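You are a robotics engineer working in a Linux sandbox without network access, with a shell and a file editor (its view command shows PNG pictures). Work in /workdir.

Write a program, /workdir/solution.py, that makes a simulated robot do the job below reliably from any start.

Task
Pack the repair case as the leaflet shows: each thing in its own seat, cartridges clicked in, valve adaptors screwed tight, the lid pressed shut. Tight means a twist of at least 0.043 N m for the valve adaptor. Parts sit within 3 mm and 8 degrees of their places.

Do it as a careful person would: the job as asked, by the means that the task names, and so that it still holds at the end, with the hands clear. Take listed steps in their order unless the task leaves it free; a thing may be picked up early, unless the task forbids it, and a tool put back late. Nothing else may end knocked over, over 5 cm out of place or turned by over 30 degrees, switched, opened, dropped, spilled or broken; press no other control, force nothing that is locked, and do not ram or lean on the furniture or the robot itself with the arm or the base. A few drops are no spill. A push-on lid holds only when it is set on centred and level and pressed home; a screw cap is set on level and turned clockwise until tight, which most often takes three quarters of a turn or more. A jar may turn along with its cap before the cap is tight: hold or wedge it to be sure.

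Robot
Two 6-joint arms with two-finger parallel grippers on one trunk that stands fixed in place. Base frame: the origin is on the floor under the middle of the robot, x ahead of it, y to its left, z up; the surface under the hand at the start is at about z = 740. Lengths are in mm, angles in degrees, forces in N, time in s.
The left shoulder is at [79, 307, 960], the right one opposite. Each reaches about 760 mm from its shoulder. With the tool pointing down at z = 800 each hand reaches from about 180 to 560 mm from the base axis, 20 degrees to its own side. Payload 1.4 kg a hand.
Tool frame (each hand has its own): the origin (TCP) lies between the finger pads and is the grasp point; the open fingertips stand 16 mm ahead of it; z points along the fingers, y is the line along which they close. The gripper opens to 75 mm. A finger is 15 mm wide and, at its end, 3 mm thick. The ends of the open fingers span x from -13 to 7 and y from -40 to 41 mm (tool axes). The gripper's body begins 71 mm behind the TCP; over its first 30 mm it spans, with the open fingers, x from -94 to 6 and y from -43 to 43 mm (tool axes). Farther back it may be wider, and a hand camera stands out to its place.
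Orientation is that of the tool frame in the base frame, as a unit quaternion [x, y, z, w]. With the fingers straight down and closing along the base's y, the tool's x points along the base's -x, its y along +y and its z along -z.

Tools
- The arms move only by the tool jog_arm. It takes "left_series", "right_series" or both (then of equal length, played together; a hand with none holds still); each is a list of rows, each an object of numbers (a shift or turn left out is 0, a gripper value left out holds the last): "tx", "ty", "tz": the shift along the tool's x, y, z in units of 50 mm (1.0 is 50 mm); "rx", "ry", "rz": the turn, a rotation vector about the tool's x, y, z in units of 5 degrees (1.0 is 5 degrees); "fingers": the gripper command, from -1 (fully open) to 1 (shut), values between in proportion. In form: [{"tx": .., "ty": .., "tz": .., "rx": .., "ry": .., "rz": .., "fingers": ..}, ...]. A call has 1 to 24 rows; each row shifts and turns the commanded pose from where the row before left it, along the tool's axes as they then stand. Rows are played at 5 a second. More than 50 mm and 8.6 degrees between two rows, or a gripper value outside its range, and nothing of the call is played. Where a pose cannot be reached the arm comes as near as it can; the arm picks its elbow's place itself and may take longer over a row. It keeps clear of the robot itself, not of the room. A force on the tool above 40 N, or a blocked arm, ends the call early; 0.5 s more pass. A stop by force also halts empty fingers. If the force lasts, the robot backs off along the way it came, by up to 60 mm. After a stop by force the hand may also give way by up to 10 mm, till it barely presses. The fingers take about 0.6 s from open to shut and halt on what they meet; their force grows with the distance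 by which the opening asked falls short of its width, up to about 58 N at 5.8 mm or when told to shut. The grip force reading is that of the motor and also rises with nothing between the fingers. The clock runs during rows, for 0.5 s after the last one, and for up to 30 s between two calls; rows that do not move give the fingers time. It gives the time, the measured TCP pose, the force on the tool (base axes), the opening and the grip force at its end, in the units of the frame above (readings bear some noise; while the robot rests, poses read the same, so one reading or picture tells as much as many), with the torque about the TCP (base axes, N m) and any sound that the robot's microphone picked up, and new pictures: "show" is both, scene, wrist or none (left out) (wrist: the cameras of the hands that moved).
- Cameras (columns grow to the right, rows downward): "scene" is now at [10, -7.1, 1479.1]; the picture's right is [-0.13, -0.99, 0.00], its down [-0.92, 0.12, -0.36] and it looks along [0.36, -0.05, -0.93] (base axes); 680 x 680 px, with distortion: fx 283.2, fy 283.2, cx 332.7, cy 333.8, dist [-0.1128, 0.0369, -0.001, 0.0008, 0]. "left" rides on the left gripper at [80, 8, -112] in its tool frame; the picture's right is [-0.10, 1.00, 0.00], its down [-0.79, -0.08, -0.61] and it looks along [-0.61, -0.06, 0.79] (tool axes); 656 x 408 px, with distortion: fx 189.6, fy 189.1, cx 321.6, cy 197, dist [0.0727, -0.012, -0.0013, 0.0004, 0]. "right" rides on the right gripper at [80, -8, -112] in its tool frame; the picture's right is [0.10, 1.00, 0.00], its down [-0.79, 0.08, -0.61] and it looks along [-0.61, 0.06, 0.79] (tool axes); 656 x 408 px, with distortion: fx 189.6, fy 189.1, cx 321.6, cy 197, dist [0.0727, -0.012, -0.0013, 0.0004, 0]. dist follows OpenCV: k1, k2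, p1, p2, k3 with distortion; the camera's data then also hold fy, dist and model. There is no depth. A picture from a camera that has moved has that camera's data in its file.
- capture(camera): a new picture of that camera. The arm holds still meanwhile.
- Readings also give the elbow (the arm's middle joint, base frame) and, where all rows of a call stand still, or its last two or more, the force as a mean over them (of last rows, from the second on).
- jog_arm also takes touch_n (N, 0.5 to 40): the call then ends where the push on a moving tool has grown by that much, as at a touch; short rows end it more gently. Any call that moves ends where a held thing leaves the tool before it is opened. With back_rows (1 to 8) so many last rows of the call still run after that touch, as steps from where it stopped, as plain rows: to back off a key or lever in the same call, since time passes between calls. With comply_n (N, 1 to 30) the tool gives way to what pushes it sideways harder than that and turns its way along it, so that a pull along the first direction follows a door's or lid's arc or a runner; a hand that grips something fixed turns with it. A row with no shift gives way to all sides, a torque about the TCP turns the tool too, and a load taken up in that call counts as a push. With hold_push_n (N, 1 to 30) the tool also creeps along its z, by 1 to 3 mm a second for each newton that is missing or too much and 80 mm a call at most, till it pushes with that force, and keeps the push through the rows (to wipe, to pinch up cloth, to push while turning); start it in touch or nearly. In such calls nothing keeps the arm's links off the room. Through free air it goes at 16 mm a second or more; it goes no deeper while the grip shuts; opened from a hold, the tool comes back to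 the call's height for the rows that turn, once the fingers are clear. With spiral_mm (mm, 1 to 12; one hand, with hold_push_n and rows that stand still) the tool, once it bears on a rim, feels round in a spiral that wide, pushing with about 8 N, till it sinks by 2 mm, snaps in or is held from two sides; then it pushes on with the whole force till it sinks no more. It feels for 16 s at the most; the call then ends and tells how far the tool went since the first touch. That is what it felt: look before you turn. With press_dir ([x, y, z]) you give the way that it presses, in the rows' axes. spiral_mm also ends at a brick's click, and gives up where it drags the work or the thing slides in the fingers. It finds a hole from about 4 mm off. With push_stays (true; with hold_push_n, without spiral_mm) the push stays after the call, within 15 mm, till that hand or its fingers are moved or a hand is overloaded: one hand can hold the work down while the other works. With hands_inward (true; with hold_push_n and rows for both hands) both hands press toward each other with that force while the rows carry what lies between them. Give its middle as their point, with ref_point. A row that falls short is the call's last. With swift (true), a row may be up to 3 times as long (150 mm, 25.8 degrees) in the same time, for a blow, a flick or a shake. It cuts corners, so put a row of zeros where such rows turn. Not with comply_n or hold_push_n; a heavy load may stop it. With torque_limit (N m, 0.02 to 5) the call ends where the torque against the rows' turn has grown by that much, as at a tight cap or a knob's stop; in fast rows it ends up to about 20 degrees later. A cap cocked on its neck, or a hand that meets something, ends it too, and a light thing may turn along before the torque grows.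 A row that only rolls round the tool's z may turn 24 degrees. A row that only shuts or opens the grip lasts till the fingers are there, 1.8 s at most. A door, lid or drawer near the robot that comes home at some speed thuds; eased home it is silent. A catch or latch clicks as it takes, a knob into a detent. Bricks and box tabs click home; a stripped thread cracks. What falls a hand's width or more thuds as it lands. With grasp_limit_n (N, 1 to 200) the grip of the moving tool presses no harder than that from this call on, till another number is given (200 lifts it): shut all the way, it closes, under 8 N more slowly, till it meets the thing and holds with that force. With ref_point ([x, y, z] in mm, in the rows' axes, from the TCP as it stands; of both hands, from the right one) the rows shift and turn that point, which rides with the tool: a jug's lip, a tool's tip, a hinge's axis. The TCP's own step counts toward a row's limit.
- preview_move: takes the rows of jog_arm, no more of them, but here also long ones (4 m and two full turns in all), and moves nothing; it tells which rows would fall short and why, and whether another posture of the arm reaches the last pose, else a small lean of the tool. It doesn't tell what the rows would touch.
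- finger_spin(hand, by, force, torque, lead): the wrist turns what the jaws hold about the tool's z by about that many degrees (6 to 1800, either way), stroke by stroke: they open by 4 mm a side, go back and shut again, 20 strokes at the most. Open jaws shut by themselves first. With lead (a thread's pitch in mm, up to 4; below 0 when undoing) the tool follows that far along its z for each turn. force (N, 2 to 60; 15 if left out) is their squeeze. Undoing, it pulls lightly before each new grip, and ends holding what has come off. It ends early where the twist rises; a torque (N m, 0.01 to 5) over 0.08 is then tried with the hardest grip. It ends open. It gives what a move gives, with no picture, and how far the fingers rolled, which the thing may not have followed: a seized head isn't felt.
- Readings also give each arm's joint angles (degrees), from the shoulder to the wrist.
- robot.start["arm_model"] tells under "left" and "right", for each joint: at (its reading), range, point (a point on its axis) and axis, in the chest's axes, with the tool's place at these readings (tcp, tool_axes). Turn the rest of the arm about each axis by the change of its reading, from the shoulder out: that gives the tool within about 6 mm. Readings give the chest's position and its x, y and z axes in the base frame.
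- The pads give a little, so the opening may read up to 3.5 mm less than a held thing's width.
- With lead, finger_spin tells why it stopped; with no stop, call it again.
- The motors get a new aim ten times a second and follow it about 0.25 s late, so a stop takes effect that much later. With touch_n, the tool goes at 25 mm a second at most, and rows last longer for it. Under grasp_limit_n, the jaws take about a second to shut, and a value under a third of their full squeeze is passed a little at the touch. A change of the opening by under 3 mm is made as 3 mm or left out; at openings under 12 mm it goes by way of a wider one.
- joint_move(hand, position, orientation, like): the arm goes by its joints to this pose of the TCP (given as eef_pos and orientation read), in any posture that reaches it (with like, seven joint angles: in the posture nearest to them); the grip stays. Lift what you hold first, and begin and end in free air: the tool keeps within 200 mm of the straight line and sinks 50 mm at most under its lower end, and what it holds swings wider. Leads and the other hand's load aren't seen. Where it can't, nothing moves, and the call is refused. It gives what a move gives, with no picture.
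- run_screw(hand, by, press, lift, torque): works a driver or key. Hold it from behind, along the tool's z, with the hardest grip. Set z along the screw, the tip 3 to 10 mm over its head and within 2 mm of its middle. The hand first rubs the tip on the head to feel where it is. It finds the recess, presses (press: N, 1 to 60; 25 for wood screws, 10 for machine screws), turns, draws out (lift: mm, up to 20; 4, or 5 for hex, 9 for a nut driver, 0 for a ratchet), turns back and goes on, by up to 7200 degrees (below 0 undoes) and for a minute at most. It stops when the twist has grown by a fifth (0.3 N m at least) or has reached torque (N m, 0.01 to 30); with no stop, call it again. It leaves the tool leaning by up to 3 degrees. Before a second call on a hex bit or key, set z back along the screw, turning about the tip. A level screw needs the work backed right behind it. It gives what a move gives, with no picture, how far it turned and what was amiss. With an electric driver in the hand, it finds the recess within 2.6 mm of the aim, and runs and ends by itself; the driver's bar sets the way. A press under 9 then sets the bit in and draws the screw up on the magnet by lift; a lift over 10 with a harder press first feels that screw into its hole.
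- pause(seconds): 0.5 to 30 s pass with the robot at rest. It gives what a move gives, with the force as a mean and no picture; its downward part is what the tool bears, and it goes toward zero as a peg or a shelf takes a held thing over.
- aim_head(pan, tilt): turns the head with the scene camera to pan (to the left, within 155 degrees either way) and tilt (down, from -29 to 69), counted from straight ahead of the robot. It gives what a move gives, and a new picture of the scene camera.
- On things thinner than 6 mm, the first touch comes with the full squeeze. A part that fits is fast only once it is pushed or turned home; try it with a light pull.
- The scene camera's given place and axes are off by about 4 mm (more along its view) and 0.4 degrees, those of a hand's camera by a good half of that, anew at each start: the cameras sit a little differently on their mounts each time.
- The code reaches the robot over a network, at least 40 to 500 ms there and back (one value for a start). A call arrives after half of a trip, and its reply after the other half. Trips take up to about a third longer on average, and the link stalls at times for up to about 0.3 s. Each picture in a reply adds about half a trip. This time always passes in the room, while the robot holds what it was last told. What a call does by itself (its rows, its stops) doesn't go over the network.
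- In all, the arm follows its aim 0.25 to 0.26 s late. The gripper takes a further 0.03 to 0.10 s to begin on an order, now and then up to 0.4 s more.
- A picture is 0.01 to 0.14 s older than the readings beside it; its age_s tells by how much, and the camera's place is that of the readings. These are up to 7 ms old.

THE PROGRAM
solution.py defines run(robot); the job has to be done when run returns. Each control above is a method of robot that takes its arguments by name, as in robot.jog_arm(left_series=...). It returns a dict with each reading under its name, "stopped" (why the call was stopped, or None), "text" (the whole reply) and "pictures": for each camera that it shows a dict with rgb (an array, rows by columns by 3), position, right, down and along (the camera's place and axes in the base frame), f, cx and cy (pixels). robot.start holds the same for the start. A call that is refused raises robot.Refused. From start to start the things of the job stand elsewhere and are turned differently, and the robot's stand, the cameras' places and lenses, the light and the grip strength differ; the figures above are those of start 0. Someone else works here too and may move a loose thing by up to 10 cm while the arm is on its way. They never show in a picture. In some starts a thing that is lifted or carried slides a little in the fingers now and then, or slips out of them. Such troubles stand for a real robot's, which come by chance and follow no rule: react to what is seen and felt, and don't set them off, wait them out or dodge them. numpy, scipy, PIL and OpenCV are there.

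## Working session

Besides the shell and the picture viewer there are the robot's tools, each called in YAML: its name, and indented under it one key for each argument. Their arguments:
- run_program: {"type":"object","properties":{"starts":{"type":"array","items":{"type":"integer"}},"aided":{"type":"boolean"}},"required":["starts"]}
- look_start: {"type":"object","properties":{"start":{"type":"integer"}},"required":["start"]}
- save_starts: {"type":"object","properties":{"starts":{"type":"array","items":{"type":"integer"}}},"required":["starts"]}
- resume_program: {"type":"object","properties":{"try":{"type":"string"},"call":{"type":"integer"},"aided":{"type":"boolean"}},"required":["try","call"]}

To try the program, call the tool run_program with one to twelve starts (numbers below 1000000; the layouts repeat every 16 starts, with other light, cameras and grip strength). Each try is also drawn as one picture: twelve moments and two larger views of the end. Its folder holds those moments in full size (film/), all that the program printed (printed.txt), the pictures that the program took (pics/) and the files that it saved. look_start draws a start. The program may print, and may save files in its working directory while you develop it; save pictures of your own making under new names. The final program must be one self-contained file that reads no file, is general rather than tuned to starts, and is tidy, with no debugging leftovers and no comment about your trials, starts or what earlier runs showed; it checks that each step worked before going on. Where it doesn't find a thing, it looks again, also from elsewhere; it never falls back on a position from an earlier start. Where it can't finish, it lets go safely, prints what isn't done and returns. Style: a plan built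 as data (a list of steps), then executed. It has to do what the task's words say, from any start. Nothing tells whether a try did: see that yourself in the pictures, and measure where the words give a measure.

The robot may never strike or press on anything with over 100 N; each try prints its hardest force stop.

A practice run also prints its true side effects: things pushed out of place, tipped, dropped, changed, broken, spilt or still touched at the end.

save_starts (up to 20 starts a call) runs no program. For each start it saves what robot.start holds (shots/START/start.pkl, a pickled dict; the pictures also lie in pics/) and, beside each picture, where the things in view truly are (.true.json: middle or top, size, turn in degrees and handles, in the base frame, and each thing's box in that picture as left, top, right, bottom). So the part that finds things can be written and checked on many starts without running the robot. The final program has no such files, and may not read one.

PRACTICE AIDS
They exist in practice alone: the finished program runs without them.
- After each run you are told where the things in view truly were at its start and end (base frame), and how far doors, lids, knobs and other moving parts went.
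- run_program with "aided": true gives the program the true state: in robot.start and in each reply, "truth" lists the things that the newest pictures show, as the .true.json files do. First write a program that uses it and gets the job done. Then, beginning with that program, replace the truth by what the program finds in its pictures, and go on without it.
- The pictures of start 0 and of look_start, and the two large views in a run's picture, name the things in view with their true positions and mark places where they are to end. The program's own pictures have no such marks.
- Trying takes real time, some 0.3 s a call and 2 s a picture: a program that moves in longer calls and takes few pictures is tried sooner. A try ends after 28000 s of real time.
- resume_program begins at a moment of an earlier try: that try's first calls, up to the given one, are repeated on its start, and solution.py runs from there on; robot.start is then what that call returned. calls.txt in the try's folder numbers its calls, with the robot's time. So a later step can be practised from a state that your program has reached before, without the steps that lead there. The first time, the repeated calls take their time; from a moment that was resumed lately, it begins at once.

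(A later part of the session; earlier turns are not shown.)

```bash
cd /workdir; cat src/i_room.py src/j_calibrate.py src/k_grasp.py src/l_bench.py
```

```text
# ---------------------------------------------------------------- room to move

MAP_CORNER, MAP_SHAPE = np.array([-100, -1000]), (2000, 1200)
DECK = box((-100, 150), (-432, 432), (BENCH_Z, 895), BLACK, 40)
CAMERA_BOX = box((-15, 15), (-22, 22), (-23, 1), BLACK, 10).moved(shift(80, 0, -112) @ turn_y(-37.6))


def spots_on(mesh, spacing):
    """Points that cover a mesh about evenly."""
    points = np.concatenate([mesh.corners(), mesh.quads.mean(1), ((mesh.quads + np.roll(mesh.quads, 1, 1)) / 2).reshape(-1, 3)])
    return points[np.unique(np.rint(points / spacing), axis=0, return_index=True)[1]]


BODY_SPOTS = spots_on(joined([box((-94, 8), (-48, 48), (-101, -69), BLACK, 12), box((-86, -2), (-60, 60), (-190, -101), BLACK, 12),
                              CAMERA_BOX]), 20)
FINGER_SPOTS = np.vstack([spots_on(FINGER.only(FINGER.quads[..., 2].min(1) > 0), 2.5), spots_on(FINGER, 10)]) + [0, 0, 1]


def finger_spots(opening):
    one = carry(shift(y=np.asarray(opening) / 2), FINGER_SPOTS)
    return np.concatenate([one, one * [1, -1, 1]], -2)


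def lowest(frame, points):
    """How high the lowest of some points is over the bench."""
    return carry(frame, points)[..., 2].min(-1) - BENCH_Z


class Terrain:
    """How high things stand over the bench, widened by a small and by a large margin."""

    def __init__(self, fixtures, meshes):
        heights = fixtures.copy()
        for mesh in meshes:
            stamp(heights, mesh, MAP_CORNER, base=BENCH_Z)
        self.tight, self.loose = (cv2.dilate(heights, np.ones((size, size), np.uint8)) for size in (3, 25))

    def room(self, points, tight=False):
        """The least height of each set of points over what is under them."""
        columns, rows = np.moveaxis(np.clip(points[..., :2] - MAP_CORNER + 0.5, 0, np.array(MAP_SHAPE[::-1]) - 1).astype(int), -1, 0)
        return (points[..., 2] - BENCH_Z - (self.tight if tight else self.loose)[rows, columns]).min(-1)


def paced(side, corners, pace):
    """Joint angles through the given ones, spaced for about `pace` mm a row."""
    tools = tool_pose(side, corners)
    lengths = np.maximum(norm(np.diff(tools[:, :3, 3], axis=0)), 4 * np.abs(np.diff(corners, axis=0)).max(1)) + 1e-6
    marks = np.concatenate([[0], np.cumsum(lengths)])
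    shares = np.linspace(0, 1, 4 + math.ceil(marks[-1] / pace))[1:]
    eased = shares - np.sin(2 * np.pi * shares) / (2 * np.pi) * min(0.7, 0.2 + 4 / len(shares))
    return np.column_stack([np.interp(eased * marks[-1], marks, angles) for angles in corners.T])


def route(arm, goal, spots, terrain, margin=22.0):
    """Joint angles up, across and down to a tool pose, as low as is safe, or None."""
    start = arm.tool
    for level in np.arange(min(start[2, 3], goal[2, 3]), 1120, 12):
        rise, fall = (shift(z=np.linspace(0, max(level - end[2, 3], 0), 8)) @ end for end in (start, goal))
        across = arm.tool_at(np.linspace(arm.solve(rise[-1]), arm.solve(fall[-1]), 48))
        across[:, 2, 3] = np.linspace(rise[-1, 2, 3], fall[-1, 2, 3], 48)
        joints = np.clip(arm.solve(np.concatenate([rise, across, fall[::-1]])), JOINT_RANGE[0] + 2, JOINT_RANGE[1] - 2)
        if terrain.room(carry(arm.tool_at(joints[7:-7]), spots)).min() > margin:
            return joints
    return None


def parking(side):
    return shift(170, -520 * SIGNS[side], 1010) @ turn_z(-50 * SIGNS[side]) @ DOWN


# ---------------------------------------------------------------- where the hands truly are

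def find_mount(arm):
    """Correct the place of the hand's camera by where it sees the open fingers."""
    picture = arm.look(with_fingers=True)
    picture.hidden[238:] = True
    found = match(picture, painter(fingers_mesh(arm.opening), flat=True), inverse(arm.mount),
                  [4, 4, 4, 0.01, 0.01, 0.01], (2.5, 1.5, 1.0, 0.7))
    return inverse(found.view) if found.score > 0.6 else None


def viewpoints(arm, target, terrain, count):
    """Tool poses that look at a point from postures as unlike as can be."""
    yaw, tilt, roll, aside, distance = np.array(list(itertools.product(
        range(-135, 136, 15), (-25, -10, 5, 20, 35), (-25, 0, 25), (-22, 0, 22), (240, 300, 380)))).T
    turns = turn_z(yaw) @ turn_y(-tilt) @ turn_x(roll) @ DOWN
    eyes = turns @ arm.mount @ turn_x(10) @ turn_y(aside) @ shift(z=distance)
    tools = pose(target - eyes[:, :3, 3]) @ turns
    joints = arm.solve(tools)
    fit = (joint_room(joints) > 8) & (-eyes[:, 2, 2] > 0.6) & (tools[:, 0, 3] > 260) & (tools[:, 2, 3] < 1020)
    fit[fit] = terrain.room(carry(tools[fit], np.vstack([BODY_SPOTS, finger_spots(FULL_OPENING)]))) > 50
    if not fit.any():
        return []
    tools, joints, cost = tools[fit], joints[fit], (np.abs(aside) + np.abs(roll) + np.abs(distance - 300) / 4)[fit]
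    chosen = [np.argmin(cost + np.abs(joints[:, 5]) / 2)]
    while len(chosen) < count:
        apart = norm((joints[:, None] - joints[chosen]) * [1, 1, 1, 1, 1.3, 0.5]).min(1)
        chosen.append(np.argmax(apart - 0.3 * cost))
    return list(tools[chosen])


def fit_arms(arms, sightings, mounts, case):
    """Give the arms the offsets, chest and camera mounts that agree best with their views of the case.

    Returns the case's pose.
    """
    def apply(values):
        chest = shift(z=960) @ from_six(values[3:9]) @ shift(z=-960)
        for arm, own in zip(arms, values[9:].reshape(2, 12)):
            arm.chest, arm.frame, arm.offsets, arm.mount = chest, chest, own[:6], mounts[arm] @ from_six(own[6:])
        return case @ shift(values[0], values[1]) @ turn_z(values[2])

    def misses(scaled):
        place = apply(scaled * spread)
        seen = np.array([arm.tool_at(angles + arm.offsets) @ arm.mount @ view for arm, angles, view in sightings])
        return np.concatenate([(to_six(inverse(place) @ seen) / [1.4, 1.4, 1.0, 0.25, 0.25, 0.3]).ravel(), scaled])

    spread = np.array([4, 4, 0.7] + [3, 3, 3, 1, 1, 1.5] + 2 * ([2.0] * 6 + [0.3, 0.3, 1.0, 0.25, 0.25, 0.25]))
    return apply(least_squares(misses, np.zeros(len(spread)), loss="soft_l1", f_scale=2.5).x * spread)


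# ---------------------------------------------------------------- choosing grasps

PINCH = np.array([-1.0, 0.0, 7.5])
TILT_STEP = 7.5
RELAY_COST = 6.0
HOVER = 42.0


def grasps_of(kind):
    """Tool poses in a thing's frame, in rows of growing tilt, and what each costs."""
    steps = 18 if kind.topples else 7
    along, side = np.array(kind.holds).T[..., None]
    tilt = TILT_STEP * np.arange(-steps, steps + 1)
    grasps = shift(along, 0, kind.tips + PINCH[2]) @ turn_z(side) @ turn_y(-tilt) @ DOWN @ pose(-PINCH)
    return grasps, np.abs(along - along[0]) / 12 + 2 * (side == 90) + 0 * tilt


def lifted(tools, opening, least):
    """Tool poses raised till the fingertips are at least so high over the bench."""
    return shift(z=np.maximum(least - lowest(tools, finger_spots(opening)[::3]), 0)) @ tools


def rated(arm, tools, opening, terrain):
    """How awkward tool poses are for an arm: infinite where it does not get there or meets something."""
    cost = np.full(tools.shape[:-2], np.inf)
    fit = (tools[..., 2, 2] < -0.6) & (np.abs(tools[..., 2, 1]) < 0.2)
    slack = np.minimum(*(joint_room(arm.solve(shift(z=z) @ tools[fit])) for z in (0, HOVER)))
    fit[fit], slack = slack > 3.5, slack[slack > 3.5]
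    body = terrain.room(carry(tools[fit], BODY_SPOTS))
    opening = np.broadcast_to(opening, fit.shape)[fit]
    snug, wide = (terrain.room(carry(tools[fit], finger_spots(opening + more)), tight=True) for more in (0, 8))
    awkward = lean_of(tools[fit] @ DOWN) / 8 + 16 / slack + 25 / np.maximum(body, 1) + 1.5 * (wide < 0) + 2 * (snug < 0)
    cost[fit] = np.where((body > 4) & (snug > -1.5), awkward, np.inf)
    return cost


def seat_tools(kind, place, grasps):
    """Tool poses that hold a thing in its seat, for each of its spins."""
    spins = turn_z(np.reshape(kind.spins, (-1,) + (1,) * (grasps.ndim - 2)))
    return place @ spins @ shift(z=max(0.0, kind.rim + 1.5 - kind.tips) * (kind.rim < 5)) @ grasps


@dataclass
class Move:
    """Where an arm takes a thing and, unless it goes straight to its seat, where the tool sets it down and how it then rests."""
    cost: float
    arm: Arm
    take: np.ndarray
    leave: np.ndarray = None
    rest: np.ndarray = None


def plan_move(arms, thing, place, terrain, spots, shunned=()):
    """The next move on the cheapest way of a thing to a place, by way of free spots on the bench if need be."""
    kind = thing.kind
    grasps, grasp_cost = grasps_of(kind)
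    spins, widths = turn_z(np.reshape(kind.spins, (-1, 1, 1))), kind.width_for(grasps)

    def table(arm, rest):
        tools = lifted(rest @ spins @ grasps, kind.width, 2.0)
        cost = rated(arm, tools, widths + 12, terrain) + grasp_cost
        for other, tool in shunned:
            apart = to_six(inverse(tool) @ tools.reshape(-1, 4, 4)).reshape(*cost.shape, 6)
            cost += 7 * (other is arm) * (norm(apart[..., :3]) < 30) * (norm(apart[..., 3:]) < 25)
        return cost.min(0), np.take_along_axis(tools, cost.argmin(0)[None, ..., None, None], 0)[0]

    onward = np.array([rated(arm, seat_tools(kind, place, grasps), widths + 5, terrain).min(0) for arm in arms])
    if kind.name == "valve adaptor":
        onward[:, lean_of(grasps @ DOWN) > 1] = np.inf
    taking, take_tools = map(np.array, zip(*(table(arm, thing.pose) for arm in arms)))
    direct = onward.copy()
    rests = [shift(*spot, BENCH_Z) @ turn_z(yaw) @ rest for spot in spots for way, rest in enumerate(kind.rests())
             for yaw in range(0, 360 // (2 if len(kind.spins) == 2 else 1), 30 if way or kind.spins != ROUND else 360)]
    if rests and (taking + direct).min() > RELAY_COST + 4:
        costs, tools = (np.array([[entry[i] for entry in row] for row in rows])
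                        for rows in [[[table(arm, rest) for arm in arms] for rest in rests]] for i in (0, 1))
        leans = np.arange(-2, 3) if kind.name == "valve adaptor" else np.arange(-1, 2) if kind.topples else np.arange(1)
        tilts = np.clip(np.arange(costs.shape[-1])[:, None] + leans, 0, costs.shape[-1] - 1)
        detour = np.array([norm(rest[:2, 3] - thing.pose[:2, 3]) + norm(rest[:2, 3] - place[:2, 3]) for rest in rests]) / 400
        leaving = costs[..., tilts] + 0.8 * np.abs(leans) + RELAY_COST + detour[:, None, None, None, None]
        for _ in range(3):
            by_way = leaving + (costs + onward).min((1, 2, 3))[:, None, None, None, None]
            onward = np.minimum(direct, by_way.min((0, 4)))
    best = np.unravel_index((taking + onward).argmin(), taking.shape)
    move = Move(taking[best] + onward[best], arms[best[0]], take_tools[best])
    if onward[best] < direct[best]:
        rest, lean = np.unravel_index(by_way[(slice(None), *best)].argmin(), (len(rests), len(leans)))
        move.leave, move.rest = tools[rest, best[0], best[1], tilts[best[2], lean]], rests[rest]
    return move if np.isfinite(move.cost) else None


# ---------------------------------------------------------------- what is on the bench

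class Bench:
    """The case, the things and the fixtures, as they were last seen."""

    def __init__(self):
        self.case, self.things = None, []
        self.fixtures = np.zeros(MAP_SHAPE, np.uint8)
        self.firm = np.zeros(MAP_SHAPE, bool)
        stamp(self.fixtures, DECK, MAP_CORNER, base=BENCH_Z)
        for side in SIGNS:
            cv2.circle(self.fixtures, (arm_base(side)[:2] - MAP_CORNER).astype(int).tolist(), 112, 255, -1)

    def move_case(self, case):
        for thing in self.things:
            if thing.seat is not None:
                thing.pose = case @ inverse(self.case) @ thing.pose
        self.case = case

    def meshes(self, *but):
        return [thing.mesh for thing in self.things if thing not in but]

    def terrain(self, *but):
        return Terrain(self.fixtures, self.meshes(*but) + ([] if self.case is None else [CASE_MESH.moved(self.case)]))

    def free_spots(self, thing, terrain, toward, count=10):
        """Places with room to set a thing down, well within reach and spread out."""
        spots = np.mgrid[250:540:20, -560:561:20].reshape(2, -1).T
        radius = thing.kind.size.max() / 2 + 24
        blocked = ((terrain.tight > 0) | ~self.firm).astype(np.uint8)
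        columns, rows = (spots - MAP_CORNER).T
        room = cv2.distanceTransform(1 - blocked, cv2.DIST_L2, 3)[rows, columns]
        reach = np.array([norm(spots - arm_base(side)[:2]) for side in SIGNS])
        cost = (norm(spots - thing.pose[:2, 3]) + norm(spots - toward[:2])) / 4 + np.abs(reach - 380).min(0) / 3
        cost = np.where(room > radius, cost - 2 * np.minimum(room - radius, 30), np.inf)
        chosen = []
        while len(chosen) < count:
            shared = np.where(reach.max(0) < 470, cost, np.inf)
            best = (shared if len(chosen) % 2 and np.isfinite(shared).any() else cost).argmin()
            if np.isinf(cost[best]):
                break
            chosen.append(spots[best])
            cost[norm(spots - spots[best]) < 70] = np.inf
        return chosen
```

```bash
cd /workdir; cat src/m_hands.py; cat dev/y4.py; cat dev/wrap.py; cat build.sh
```

```text
# ---------------------------------------------------------------- taking and placing

FINE = (1.6, 1.0, 0.7)


def meeting_point(sightings, height, height_spread, size):
    """The point that agrees best with some lines of sight, each from an eye to a measured point, and with a height."""
    normal = np.diag([0, 0, height_spread ** -2])
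    pull = normal @ [0, 0, height]
    for (eye, point), spread in zip(sightings[::-1], (0.4, 1.0)):
        along = np.outer(point - eye, point - eye) / norm(point - eye) ** 2
        weight = (np.eye(3) - along) / spread ** 2 + along / (220 / size) ** 2
        normal, pull = normal + weight, pull + weight @ point
    return np.linalg.solve(normal, pull)


class Hands:
    """Moves of the two arms over the bench."""

    def __init__(self, robot):
        self.robot, self.bench = robot, Bench()
        self.arms = [Arm(robot, side) for side in SIGNS]

    def travel(self, arm, goal, pace=28.0):
        """Go up, across and down to a tool pose, with the other arm out of the way."""
        for other in self.arms:
            if other is not arm and not other.parked and not np.allclose(goal, parking(arm.side)):
                self.park(other)
        if not arm.in_step:
            arm.glide(shift(z=np.clip(BENCH_Z + 110 - arm.tool[2, 3], 0, 45)) @ arm.tool, learn=False)
            arm.regain_step()
        arm.parked = False
        arm.recall_frame(goal[:3, 3])
        spots = [BODY_SPOTS, finger_spots(arm.opening)[::4]]
        if arm.load:
            spots.append(carry(inverse(arm.grasp), spots_on(arm.load.kind.mesh, 8)))
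        joints = route(arm, goal, np.vstack(spots), self.bench.terrain(arm.load))
        if joints is None:
            raise Trouble("there is no free way for the arm")
        self.check(arm, arm.follow(paced(arm.side, joints, pace)))

    def check(self, arm, played=True):
        if arm.load and arm.opening < arm.load.kind.width_for(arm.grasp) * 0.4:
            raise Trouble(f"the {arm.load.kind.name} has left the fingers")
        if not played:
            raise Trouble("the arm was stopped")

    def park(self, arm):
        if not arm.parked:
            self.travel(arm, parking(arm.side), 40)
            arm.parked = True

    def sight_case(self, arm, picture):
        """Measure the case in a hand's picture; it also shows how high and level the hand truly is."""
        bench = self.bench
        clear = picture.without(bench.meshes(), 3)
        focus = shift(*np.clip(carry(inverse(bench.case), arm.tool[:3, 3])[:2], np.negative(CASE_HALF), CASE_HALF))
        view = picture.view_of(bench.case)
        found = match(clear, paint_case, view, [8, 8, 6, 1.5, 1.5, 3], (3.0, *FINE))
        for reach in (30, 80):
            if found.score < 0.6:
                found = match(clear, paint_case, slide(clear, paint_case, view, 4, reach), [30, 30, 10, 3, 3, 10], (6, 4, 3, 2, *FINE))
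        if found.score < 0.6:
            raise Trouble("the case is not where it was")
        seen = picture.camera @ found.view
        level = shift(*(seen @ focus)[:2, 3], BENCH_Z) @ turn_z(yaw_of(seen)) @ inverse(focus)
        arm.correct(level @ inverse(seen))
        picture.camera = arm.tool @ arm.mount
        bench.move_case(level)

    def backdrop(self, picture, thing):
        """What the picture would show of the case without a thing."""
        image = picture.rgb.copy()
        drawing = paint_case(picture, picture.view_of(self.bench.case), 2)
        if drawing is not None:
            inside = drawing.cover > 0.5
            image[drawing.window][inside] = cv2.GaussianBlur(drawing.colour, (0, 0), 0.4)[inside]
            image[drawing.window][~inside] = BENCH_COLOUR
        return image

    def sight_load(self, arm, at_case=False, height_spread=0.6):
        """Measure how the held thing sits in the fingers and, over the case, the case as well."""
        thing, picture = arm.load, arm.look()
        thing.pose = arm.tool @ inverse(arm.grasp)
        if at_case:
            self.sight_case(arm, picture)
        backdrop = self.backdrop(picture, thing) if at_case else None
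        guess, across = arm.tool @ inverse(arm.grasp), turn_z(yaw_of(arm.tool, 1) - 90)[:3, :3]
        turning = 0.01 if thing.kind.spins == ROUND else 0.5
        spread = [2, 0.7, height_spread, 0.7, 2.5, turning]
        found, score = measured(picture, thing.kind.mesh, guess, spread, FINE, across, backdrop=backdrop)
        if score < 0.55:
            wide = measured(picture, thing.kind.mesh, guess, [5, 1, 5, 2, 20, turning], (3, 2.2, *FINE), across, 12, backdrop)
            found, score = max((found, score), wide, key=lambda pair: pair[1])
        mark("load", side=arm.side, kind=thing.kind.name, guess=guess, found=found, score=score, camera=picture.camera, tool=arm.tool, case=self.bench.case)
        if score < 0.35:
            raise Trouble(f"the {thing.kind.name} does not show in the fingers")
        thing.pose, arm.grasp = found, inverse(found) @ arm.tool

    def sight_thing(self, arm, thing, reach):
        """The line of sight to a thing on the bench, whose pose is brought up to date."""
        picture = arm.look().without(self.bench.meshes(thing), 0)
        kind = thing.kind
        turning = 0.01 if kind.spins == ROUND and lean_of(thing.pose) < 45 else 12
        found, score = measured(picture, kind.mesh, thing.pose, [15, 15, 8, 0.05, 0.05, turning],
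                                (2.5, *FINE) if reach else FINE, reach=reach)
        mark("thing", side=arm.side, kind=kind.name, guess=thing.pose, found=found, score=score, camera=picture.camera, tool=arm.tool)
        if score < 0.5:
            raise Trouble(f"the {kind.name} is not where it was")
        sighting = picture.camera[:3, 3], carry(found, kind.centre)
        height = thing.centre[2]
        centre = meeting_point([sighting], height, 2.5, kind.size.max())
        thing.pose = shift(*(centre - sighting[1])[:2], height - sighting[1][2]) @ found
        return sighting

    def settle(self, arm, goal, within):
        """Bring the fingertips to a pose, to within a margin of its height."""
        arm.glide(goal)
        for _ in range(5):
            high = carry(arm.tool, PINCH)[2] - carry(goal, PINCH)[2]
            if abs(high) < within:
                break
            if high < 0:
                arm.glide(shift(z=7) @ goal, learn=False)
            arm.sink(PINCH, carry(arm.tool, PINCH)[2] - carry(goal, PINCH)[2], 0)
        arm.trim(PINCH, carry(goal, PINCH), yaw_of(goal, 1), 0.6)

    def take(self, arm, thing, tool):
        """Look at a thing, feel for the bench beside it, and close the fingers on it. Tells whether it was where it was thought."""
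        kind, grasp, before = thing.kind, inverse(thing.pose) @ tool, thing.pose
        terrain, width = self.bench.terrain(thing), float(kind.width_for(grasp))
        opening = next((width + more for more in (30, 22, 16) if terrain.room(carry(tool, finger_spots(width + more + 8)), True) > 0),
                       width + 12)
        arm.open_to(opening)
        self.travel(arm, shift(z=HOVER) @ tool)
        sightings = [self.sight_thing(arm, thing, 40)]
        change = to_six(inverse(before) @ thing.pose)
        if norm(change[:3]) > 25 or norm(change[3:]) > 12:
            return False
        tool = thing.pose @ grasp
        grounded = shift(z=-lowest(tool, finger_spots(opening))) @ tool
        feel = terrain.room(carry(grounded, BODY_SPOTS)) > 3
        self.check(arm, arm.glide(shift(z=9 if feel else 4) @ (grounded if feel else tool), 5))
        if feel:
            if not arm.touch_down():
                raise Trouble("the fingers did not find the bench")
            arm.send([arm.joints])
            rise = np.array([0, 0, -lowest(arm.tool, finger_spots(arm.opening))])
            arm.correct(pose(rise))
            sightings = [(eye + rise, point + rise) for eye, point in sightings]
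            thing.pose = pose(meeting_point(sightings, thing.centre[2], 0.4, kind.size.max()) - thing.centre) @ thing.pose
            mark("touch", rise=rise[2])
        sightings.append(self.sight_thing(arm, thing, 8))
        centre = meeting_point(sightings, thing.centre[2], 0.4 if feel else 5, kind.size.max())
        arm.correct(shift(z=thing.centre[2] - centre[2]))
        thing.pose = shift(*(centre - thing.centre)[:2]) @ thing.pose
        self.settle(arm, thing.pose @ grasp, 1.2 if kind.tips < 8 else 2.5)
        arm.shut(kind.grip)
        self.hold(arm, thing, width)
        return True

    def hold(self, arm, thing, width):
        """Note that the fingers have drawn a thing to their middle, and lift it."""
        kind = thing.kind
        mark("shut", opening=arm.opening, off=to_six(inverse(thing.pose) @ arm.tool @ pose(PINCH) @ DOWN))
        if not 0.45 * width < arm.opening < width + 3:
            arm.open_to(width + 20)
            raise Trouble(f"the fingers missed the {kind.name}")
        squared, pinch = thing.pose, carry(arm.tool, PINCH)
        if kind.spins != ROUND or lean_of(thing.pose) > 45:
            squared = pose(pinch) @ turn_z(wrapped(yaw_of(arm.tool, 1) - yaw_of(thing.pose, 1), 90)) @ pose(-pinch) @ squared
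        aside = carry(inverse(arm.tool) @ squared, kind.centre)[1]
        arm.load, arm.grasp = thing, inverse(squared) @ arm.tool @ shift(y=aside)
        thing.seat = None
        self.check(arm, arm.glide(shift(z=28) @ arm.tool))
        self.sight_load(arm)

    def let_go(self, arm, more=8.0):
        thing = arm.load
        thing.pose = arm.tool @ inverse(arm.grasp)
        arm.open_to(arm.opening + more)
        arm.load = None
        arm.glide(shift(z=HOVER) @ arm.tool, 2.5, learn=False)
        return thing

    def set_down(self, arm, tool, rest):
        """Stand the held thing on the bench, from a tool pose that leaves it resting as given."""
        thing = arm.load
        held = carry(inverse(arm.grasp), thing.kind.outline)
        tool = shift(z=12 - lowest(tool, np.vstack([held, finger_spots(arm.opening)]))) @ tool
        self.travel(arm, shift(z=12) @ tool)
        self.check(arm, arm.glide(tool))
        arm.touch_down(step=7)
        self.check(arm)
        arm.send([arm.joints])
        arm.correct(shift(z=-lowest(arm.tool, np.vstack([held, finger_spots(arm.opening)]))))
        self.let_go(arm, 18)
        lying = lean_of(rest) > 45
        turn = 0.0 if thing.kind.spins == ROUND and not lying else wrapped(yaw_of(thing.pose, 2 * lying) - yaw_of(rest, 2 * lying))
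        centre = carry(rest, thing.kind.centre)
        thing.pose = shift(*thing.centre[:2]) @ turn_z(turn) @ shift(*-centre[:2]) @ rest

    def insert(self, arm, seat):
        """Bring the held thing over its seat by the hand's camera and lower it in. Returns its place in the case."""
        bench, thing = self.bench, arm.load
        kind = thing.kind
        cost = rated(arm, seat_tools(kind, bench.case @ seat, arm.grasp), arm.opening + 5, bench.terrain(thing))
        if np.isinf(cost).all():
            raise Trouble(f"the {kind.name} cannot get to its seat as it is held")
        seat = seat @ turn_z(kind.spins[cost.argmin()])
        self.travel(arm, bench.case @ seat @ shift(z=kind.rim + 20) @ arm.grasp)

        def foot():
            return inverse(arm.grasp)[:3, 3]

        def gap():
            return carry(inverse(bench.case @ seat) @ arm.tool @ inverse(arm.grasp), kind.outline)[:, 2].min() - kind.rim

        def aim_at(offset):
            target = bench.case @ seat
            point = target[:3, 3] + offset - arm.drift(foot(), max(gap(), 0) + 0.3)
            heading = None if kind.spins == ROUND else yaw_of(target @ arm.grasp, 1)
            miss = norm((carry(arm.tool, foot()) - point)[:2])
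            arm.trim(foot(), point, heading, 0.25)
            return miss

        misses = 0
        for _ in range(16):
            self.sight_load(arm, at_case=True)
            off = inverse(bench.case @ seat) @ thing.pose
            offset = turn_z(yaw_of(arm.tool))[:3, :3] @ [*SEARCH[misses], 0]
            mark("over", off=to_six(off), gap=gap())
            if not 0.5 < gap() < 8 or norm(off[:2, 3]) > 6 or lean_of(off) > 3:
                self.check(arm, arm.glide(pose(-arm.drift(foot(), 3.5) * [1, 1, 0]) @ bench.case @ seat @ shift(z=kind.rim + 3.5) @ arm.grasp, 2.5))
                aim_at(offset)
            elif aim_at(offset) < 1.0:
                self.check(arm, arm.sink(foot(), gap() + 0.3, kind.rim + 2))
                mark("sunk", gap=gap(), off=to_six(inverse(bench.case @ seat) @ arm.tool @ inverse(arm.grasp)))
                if gap() < -0.45 * min(kind.rim, kind.tips + 2):
                    return seat
                misses += 1
                if misses == len(SEARCH):
                    break
                arm.send([arm.joints])
                arm.grasp = inverse(shift(z=-np.clip(gap(), -2, 2)) @ arm.tool @ inverse(arm.grasp)) @ arm.tool
                arm.sink(foot(), -4, 0)
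        raise Trouble(f"the {kind.name} does not go into its seat")


SEARCH = [(0, 0), (0, 0), (0.9, 0), (-0.9, 0), (0, 0.9), (0, -0.9), (1.8, 0), (-1.8, 0)]


np.set_printoptions(linewidth=200,suppress=True,precision=1)
NM={'rim tape':'rim tape','patch tin':'patch tin','round spoke key':'spoke key','brake pad':'brake pad','marking chalk':'chalk','glue pot':'glue pot','inflator head':'inflator head','lamp cell':'lamp cell','gas cartridge':'cartridge','valve adaptor':'valve adaptor'}
def aided_setup(robot):
    H=Hands(robot); B=H.bench
    for a in H.arms: H.park(a)
    r=robot.aim_head(pan=0,tilt=60); T=r['truth']; P=Picture(r['pictures']['scene'])
    B.fixtures[:,max(int(t['centre'][0]) for t in T)+100+70:]=255; B.firm[400:1500,400:700]=True
    for t in T:
        F=shift(*t['centre'][:2],740)@turn_z(t['yaw']); n=t['name']
        if 'repair' in n: B.case=F
        elif 'lever' in n:
            c=sample(P.rgb,P.pixels(P.view_of(F)[None,:3,3]))[0]; B.things.append(Thing(KINDS[('yellow','green','blue')[c.argmax()]+' lever'],F))
        elif n in NM:
            k=KINDS[NM[n]]; B.things.append(Thing(k,F@turn_z(90*('pad' in n))@k.rests()[-1 if 'adaptor' in n else 0]))
        else: stamp(B.fixtures,box((-140,140),(-84,84),(0,62),BLACK,50).moved(F),MAP_CORNER,base=740)
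    S=[]; mounts={a:a.mount for a in H.arms}; true=B.case
    for a in H.arms:
        for i,v in enumerate(viewpoints(a,B.case[:3,3],B.terrain(),6)):
            H.travel(a,v,40)
            if i==0: mounts[a]=a.mount=find_mount(a)
            P=a.look(); f=match(P,paint_case,slide(P,paint_case,P.view_of(B.case),3,45),[30,30,30,5,5,5],(4,3,2,*FINE))
            if f.score>.5: S.append((a,a.joints-a.offsets,f.view)); B.case=fit_arms(H.arms,S,mounts,true)
    return H
def run(robot):
    H=aided_setup(robot); B=H.bench; used={}
    for name in ['spoke key','patch tin','brake pad','lamp cell','inflator head','glue pot','blue lever','yellow lever','cartridge','rim tape','chalk']:
        k=KINDS[name]; t=min([t for t in B.things if t.kind is k and t.seat is None],key=lambda t:t.pose[0,3]); seat=k.seats[0]; mark('begin',kind=name)
        try:
            for it in range(4):
                ter=B.terrain(t); m=plan_move(H.arms,t,B.case@seat,ter,B.free_spots(t,ter,(B.case@seat)[:3,3]))
                if not H.take(m.arm,t,m.take): continue
                if m.leave is not None: H.set_down(m.arm,m.leave,m.rest); continue
                s=H.insert(m.arm,seat); a=m.arm
                for F in ((10,20,30,38) if name=='cartridge' else (4,)):
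                    txt=a.press(PINCH,[0,0,-F]); mark('press',F=F,z=(inverse(B.case@s)@a.tool@inverse(a.grasp))[2,3],text=[l for l in txt.split('\n') if 'sound' in l or 'click' in l])
                    if 'click' in txt: break
                H.let_go(a); t.seat=s; t.pose=B.case@s; a.look(); mark('done',side=a.side,camera=a.tool@a.mount,tool=a.tool,case=B.case,kind=name,found=t.pose,guess=t.pose,score=1); break
        except Trouble as e:
            print(name,e); mark('trouble',why=str(e))
            for a in H.arms:
                if a.load: H.let_go(a)
    for a in H.arms: H.park(a)
    robot.aim_head(pan=0,tilt=60)


# ================= dev wrapper
import pickle as _pk, time as _tm, traceback as _tb
class _Log:
    def __init__(s,r): s._r=r; s.start=r.start; s.Refused=r.Refused; s.log=[('start',{},r.start)]; s.tag=''
    def __getattr__(s,name):
        def f(**k):
            try: out=getattr(s._r,name)(**k)
            except s.Refused as e: s.log.append((name,k,str(e))); raise
            s.log.append((name,k,out)); return out
        return f
NOTES=[]
def mark(tag,**k): NOTES.append((tag,len(_ROBOT.log)-1,k))
_run=run
def run(robot):
    global _ROBOT
    _ROBOT=_Log(robot); t=_tm.time()
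    try: _run(_ROBOT)
    except Exception: print(_tb.format_exc()[-1500:])
    finally:
        _pk.dump(_ROBOT.log,open('log.pkl','wb')); _pk.dump(NOTES,open('notes.pkl','wb')); print('real',round(_tm.time()-t),'cpu',round(_tm.process_time()))
#!/bin/bash
# usage: build.sh [dev files...]  (no args: final build)
cd /workdir
if [ $# -eq 0 ]; then cat src/*.py > solution.py; else cat src/*.py "$@" dev/wrap.py > solution.py; fi
python3 -c "import ast;ast.parse(open('/workdir/solution.py').read())" && wc -l solution.py
```

```bash
cd /workdir; cat dev/a12.py; cat dev/show.py; cat dev/ov.py; cat dev/env.py; ls runs | tail -12
```

```text
from ov import *
def creases(picture):
    detail = band(picture.rgb, np.ones(picture.hidden.shape, np.float32), 0.7)
    strength = cv2.GaussianBlur(norm(np.gradient(detail, axis=0)), (5, 1), 1.2)
    strength = strength / (strength + 0.03)
    return strength - cv2.GaussianBlur(strength, (1, 11), 0, sigmaY=2)
def slip(before, after, mesh):
    d=draw(before, mesh.moved(inverse(before.camera)),fine=1)
    area=np.zeros(before.hidden.shape,bool); area[d.window]=grown(d.cover,2)>0
    area&=~before.hidden; area[:8]=False; area[-8:]=False
    rows,cols=np.nonzero(area); a=creases(before); b=creases(after); out=[]
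    for part in (rows<np.median(rows),rows>=np.median(rows),rows>-1):
        r,c=rows[part],cols[part]; x=a[r,c]
        s=np.array([(x*b[r+k,c]).sum()/np.sqrt((x*x).sum()*(b[r+k,c]**2).sum()) for k in range(-7,8)])
        i=np.clip(s.argmax(),1,13); sub=i-7+.5*(s[i-1]-s[i+1])/(s[i-1]-2*s[i]+s[i+1])
        out.append(f'{s[7]:5.2f} {s.max():4.2f} @{sub:5.1f}')
    return ' | '.join(out)
d='../runs/015_start0'; log,notes=load_run(d); prev=None
for t,i,k in notes:
    if t=='load':
        P,r=pic_at(log,i,k['side']); P.camera=k['camera']; K=KINDS[k['kind']]
        if prev=='shut': R=P.without([PALM.moved(k['tool']),fingers_mesh(r[k['side']+'_width']).moved(k['tool'])],0); M=K.mesh.moved(k['found']); print(k['kind']); n=0
        else:
            n+=1
            if n<4 or n%3==0: print('  ',i,slip(R,P,M))
    prev=t
from env import *
import numpy as np
np.set_printoptions(linewidth=220,suppress=True,precision=1)
globals().update(load_src('a'))
def lines(d):
    for t,i,k in pickle.load(open(d+'/notes.pkl','rb')):
        if t in('load','thing','done'): e=k['found']@inverse(k['guess']); c=k['guess'][:3,3]; s=f"{t}{i} {k['score']:.2f} {np.r_[carry(e,c)-c,to_six(e)[3:]]}" if t!='done' else f'done{i}'
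        else: s=f"{t}{i} "+' '.join(f'{a}={np.round(b,1) if not isinstance(b,(str,list)) else b}' for a,b in k.items() if not(isinstance(b,np.ndarray) and b.ndim>1))
        yield t,' '.join(s.split())
if __name__=='__main__':
    on=len(sys.argv)<3
    for t,s in lines(sys.argv[1]):
        if t=='begin': on=len(sys.argv)<3 or any(w in s for w in sys.argv[2:])
        if on: print(('\n' if t=='begin' else '')+s,end=' | ')
from env import *
import numpy as np, cv2
np.set_printoptions(linewidth=220,suppress=True,precision=1)
globals().update(load_src())
_C={}
def load_run(d):
    if d not in _C: _C.clear(); _C[d]=(pickle.load(open(d+'/log.pkl','rb')),pickle.load(open(d+'/notes.pkl','rb')))
    return _C[d]
def pic_at(log,i,side):
    for j in range(i,-1,-1):
        r=log[j][2]
        if isinstance(r,dict) and side in r.get('pictures',{}): return Picture(r['pictures'][side]),r
def outline(img,P,mesh,col,Z,lo):
    Q=object.__new__(Picture); vars(Q).update(vars(P)); Q.matrix=P.matrix.copy(); Q.matrix[:2]*=Z; Q.matrix[:2,2]+=(Z-1)/2-np.array(lo)*Z; Q.height,Q.width=img.shape[:2]
    d=draw(Q,mesh.moved(inverse(P.camera)),2,1)
    if d is None: return
    g=(d.colour.sum(2)/3+200*d.cover).astype(np.float32); e=(np.abs(cv2.Sobel(g,-1,1,0,ksize=1))+np.abs(cv2.Sobel(g,-1,0,1,ksize=1)))>22
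    e=e&(d.cover>0.5)
    img[d.window][e]=0.4*img[d.window][e]+0.6*np.array(col)
def tile(P,centre,meshes,half=55,Z=3,text='',gamma=0.75):
    c=P.pixels(carry(inverse(P.camera),centre)); lo=np.clip(np.rint(c-half).astype(int),0,[P.width-2*half,P.height-2*half])
    img=cv2.resize(P.rgb[lo[1]:lo[1]+2*half,lo[0]:lo[0]+2*half],None,fx=Z,fy=Z,interpolation=cv2.INTER_CUBIC); img=255*(np.clip(img,0,255)/255)**gamma
    for m,col in meshes: outline(img,P,m,col,Z,lo)
    img=np.clip(img,0,255).astype(np.uint8); cv2.putText(img,text,(3,13),0,0.45,(255,255,0),1); return img
def tiles(d,ids,case=False,half=55,Z=3,raw=False):
    log,notes=load_run(d); out=[]
    for t,i,k in notes:
        if i in ids and 'camera' in k:
            P,r=pic_at(log,i,k['side']); P.camera=k['camera']; K=KINDS[k['kind']]
            ms=[(K.mesh.moved(k['found']),(255,0,255))]+([(CASE_MESH.moved(k['case']),(0,255,255))] if case and 'case' in k else [])
            c=carry(k['found'],K.centre)
            if raw: out.append(tile(P,c,[],half,Z,f"{t}{i}"))
            out.append(tile(P,c,ms,half,Z,f"{t}{i} {k['score']:.2f}"))
    return out
if __name__=='__main__':
    a=sys.argv; ids=[int(x) for x in a[2:] if x.isdigit()]
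    montage(tiles(a[1],ids,'case' in a,raw='raw' in a),4,'/workdir/v/ov.png')
import glob,pickle,sys,os
from PIL import Image
def load_src(*names):
    g={}
    import types
    m=types.ModuleType('sol'); sys.modules['sol']=m
    for f in sorted(glob.glob('/workdir/src/*.py')):
        if names and os.path.basename(f)[0] not in names: continue
        exec(compile(open(f).read(),f,'exec'),m.__dict__)
    return {k:v for k,v in m.__dict__.items() if not k.startswith('__')}
def montage(ims,cols,path,scale=1):
    import numpy as np
    ims=[Image.fromarray(np.clip(i,0,255).astype('uint8')) for i in ims]
    if scale!=1: ims=[i.resize((int(i.width*scale),int(i.height*scale)),Image.BICUBIC) for i in ims]
    w=max(i.width for i in ims); h=max(i.height for i in ims)
    M=Image.new('RGB',(w*cols,h*((len(ims)+cols-1)//cols)))
    for k,i in enumerate(ims): M.paste(i,((k%cols)*w,(k//cols)*h))
    M.save(path)
011_start14
011_start15
011_start8
011_start9
012_start0
013_start0
014_start0
015_start0
016_start0
016_start10
016_start12
016_start3
```

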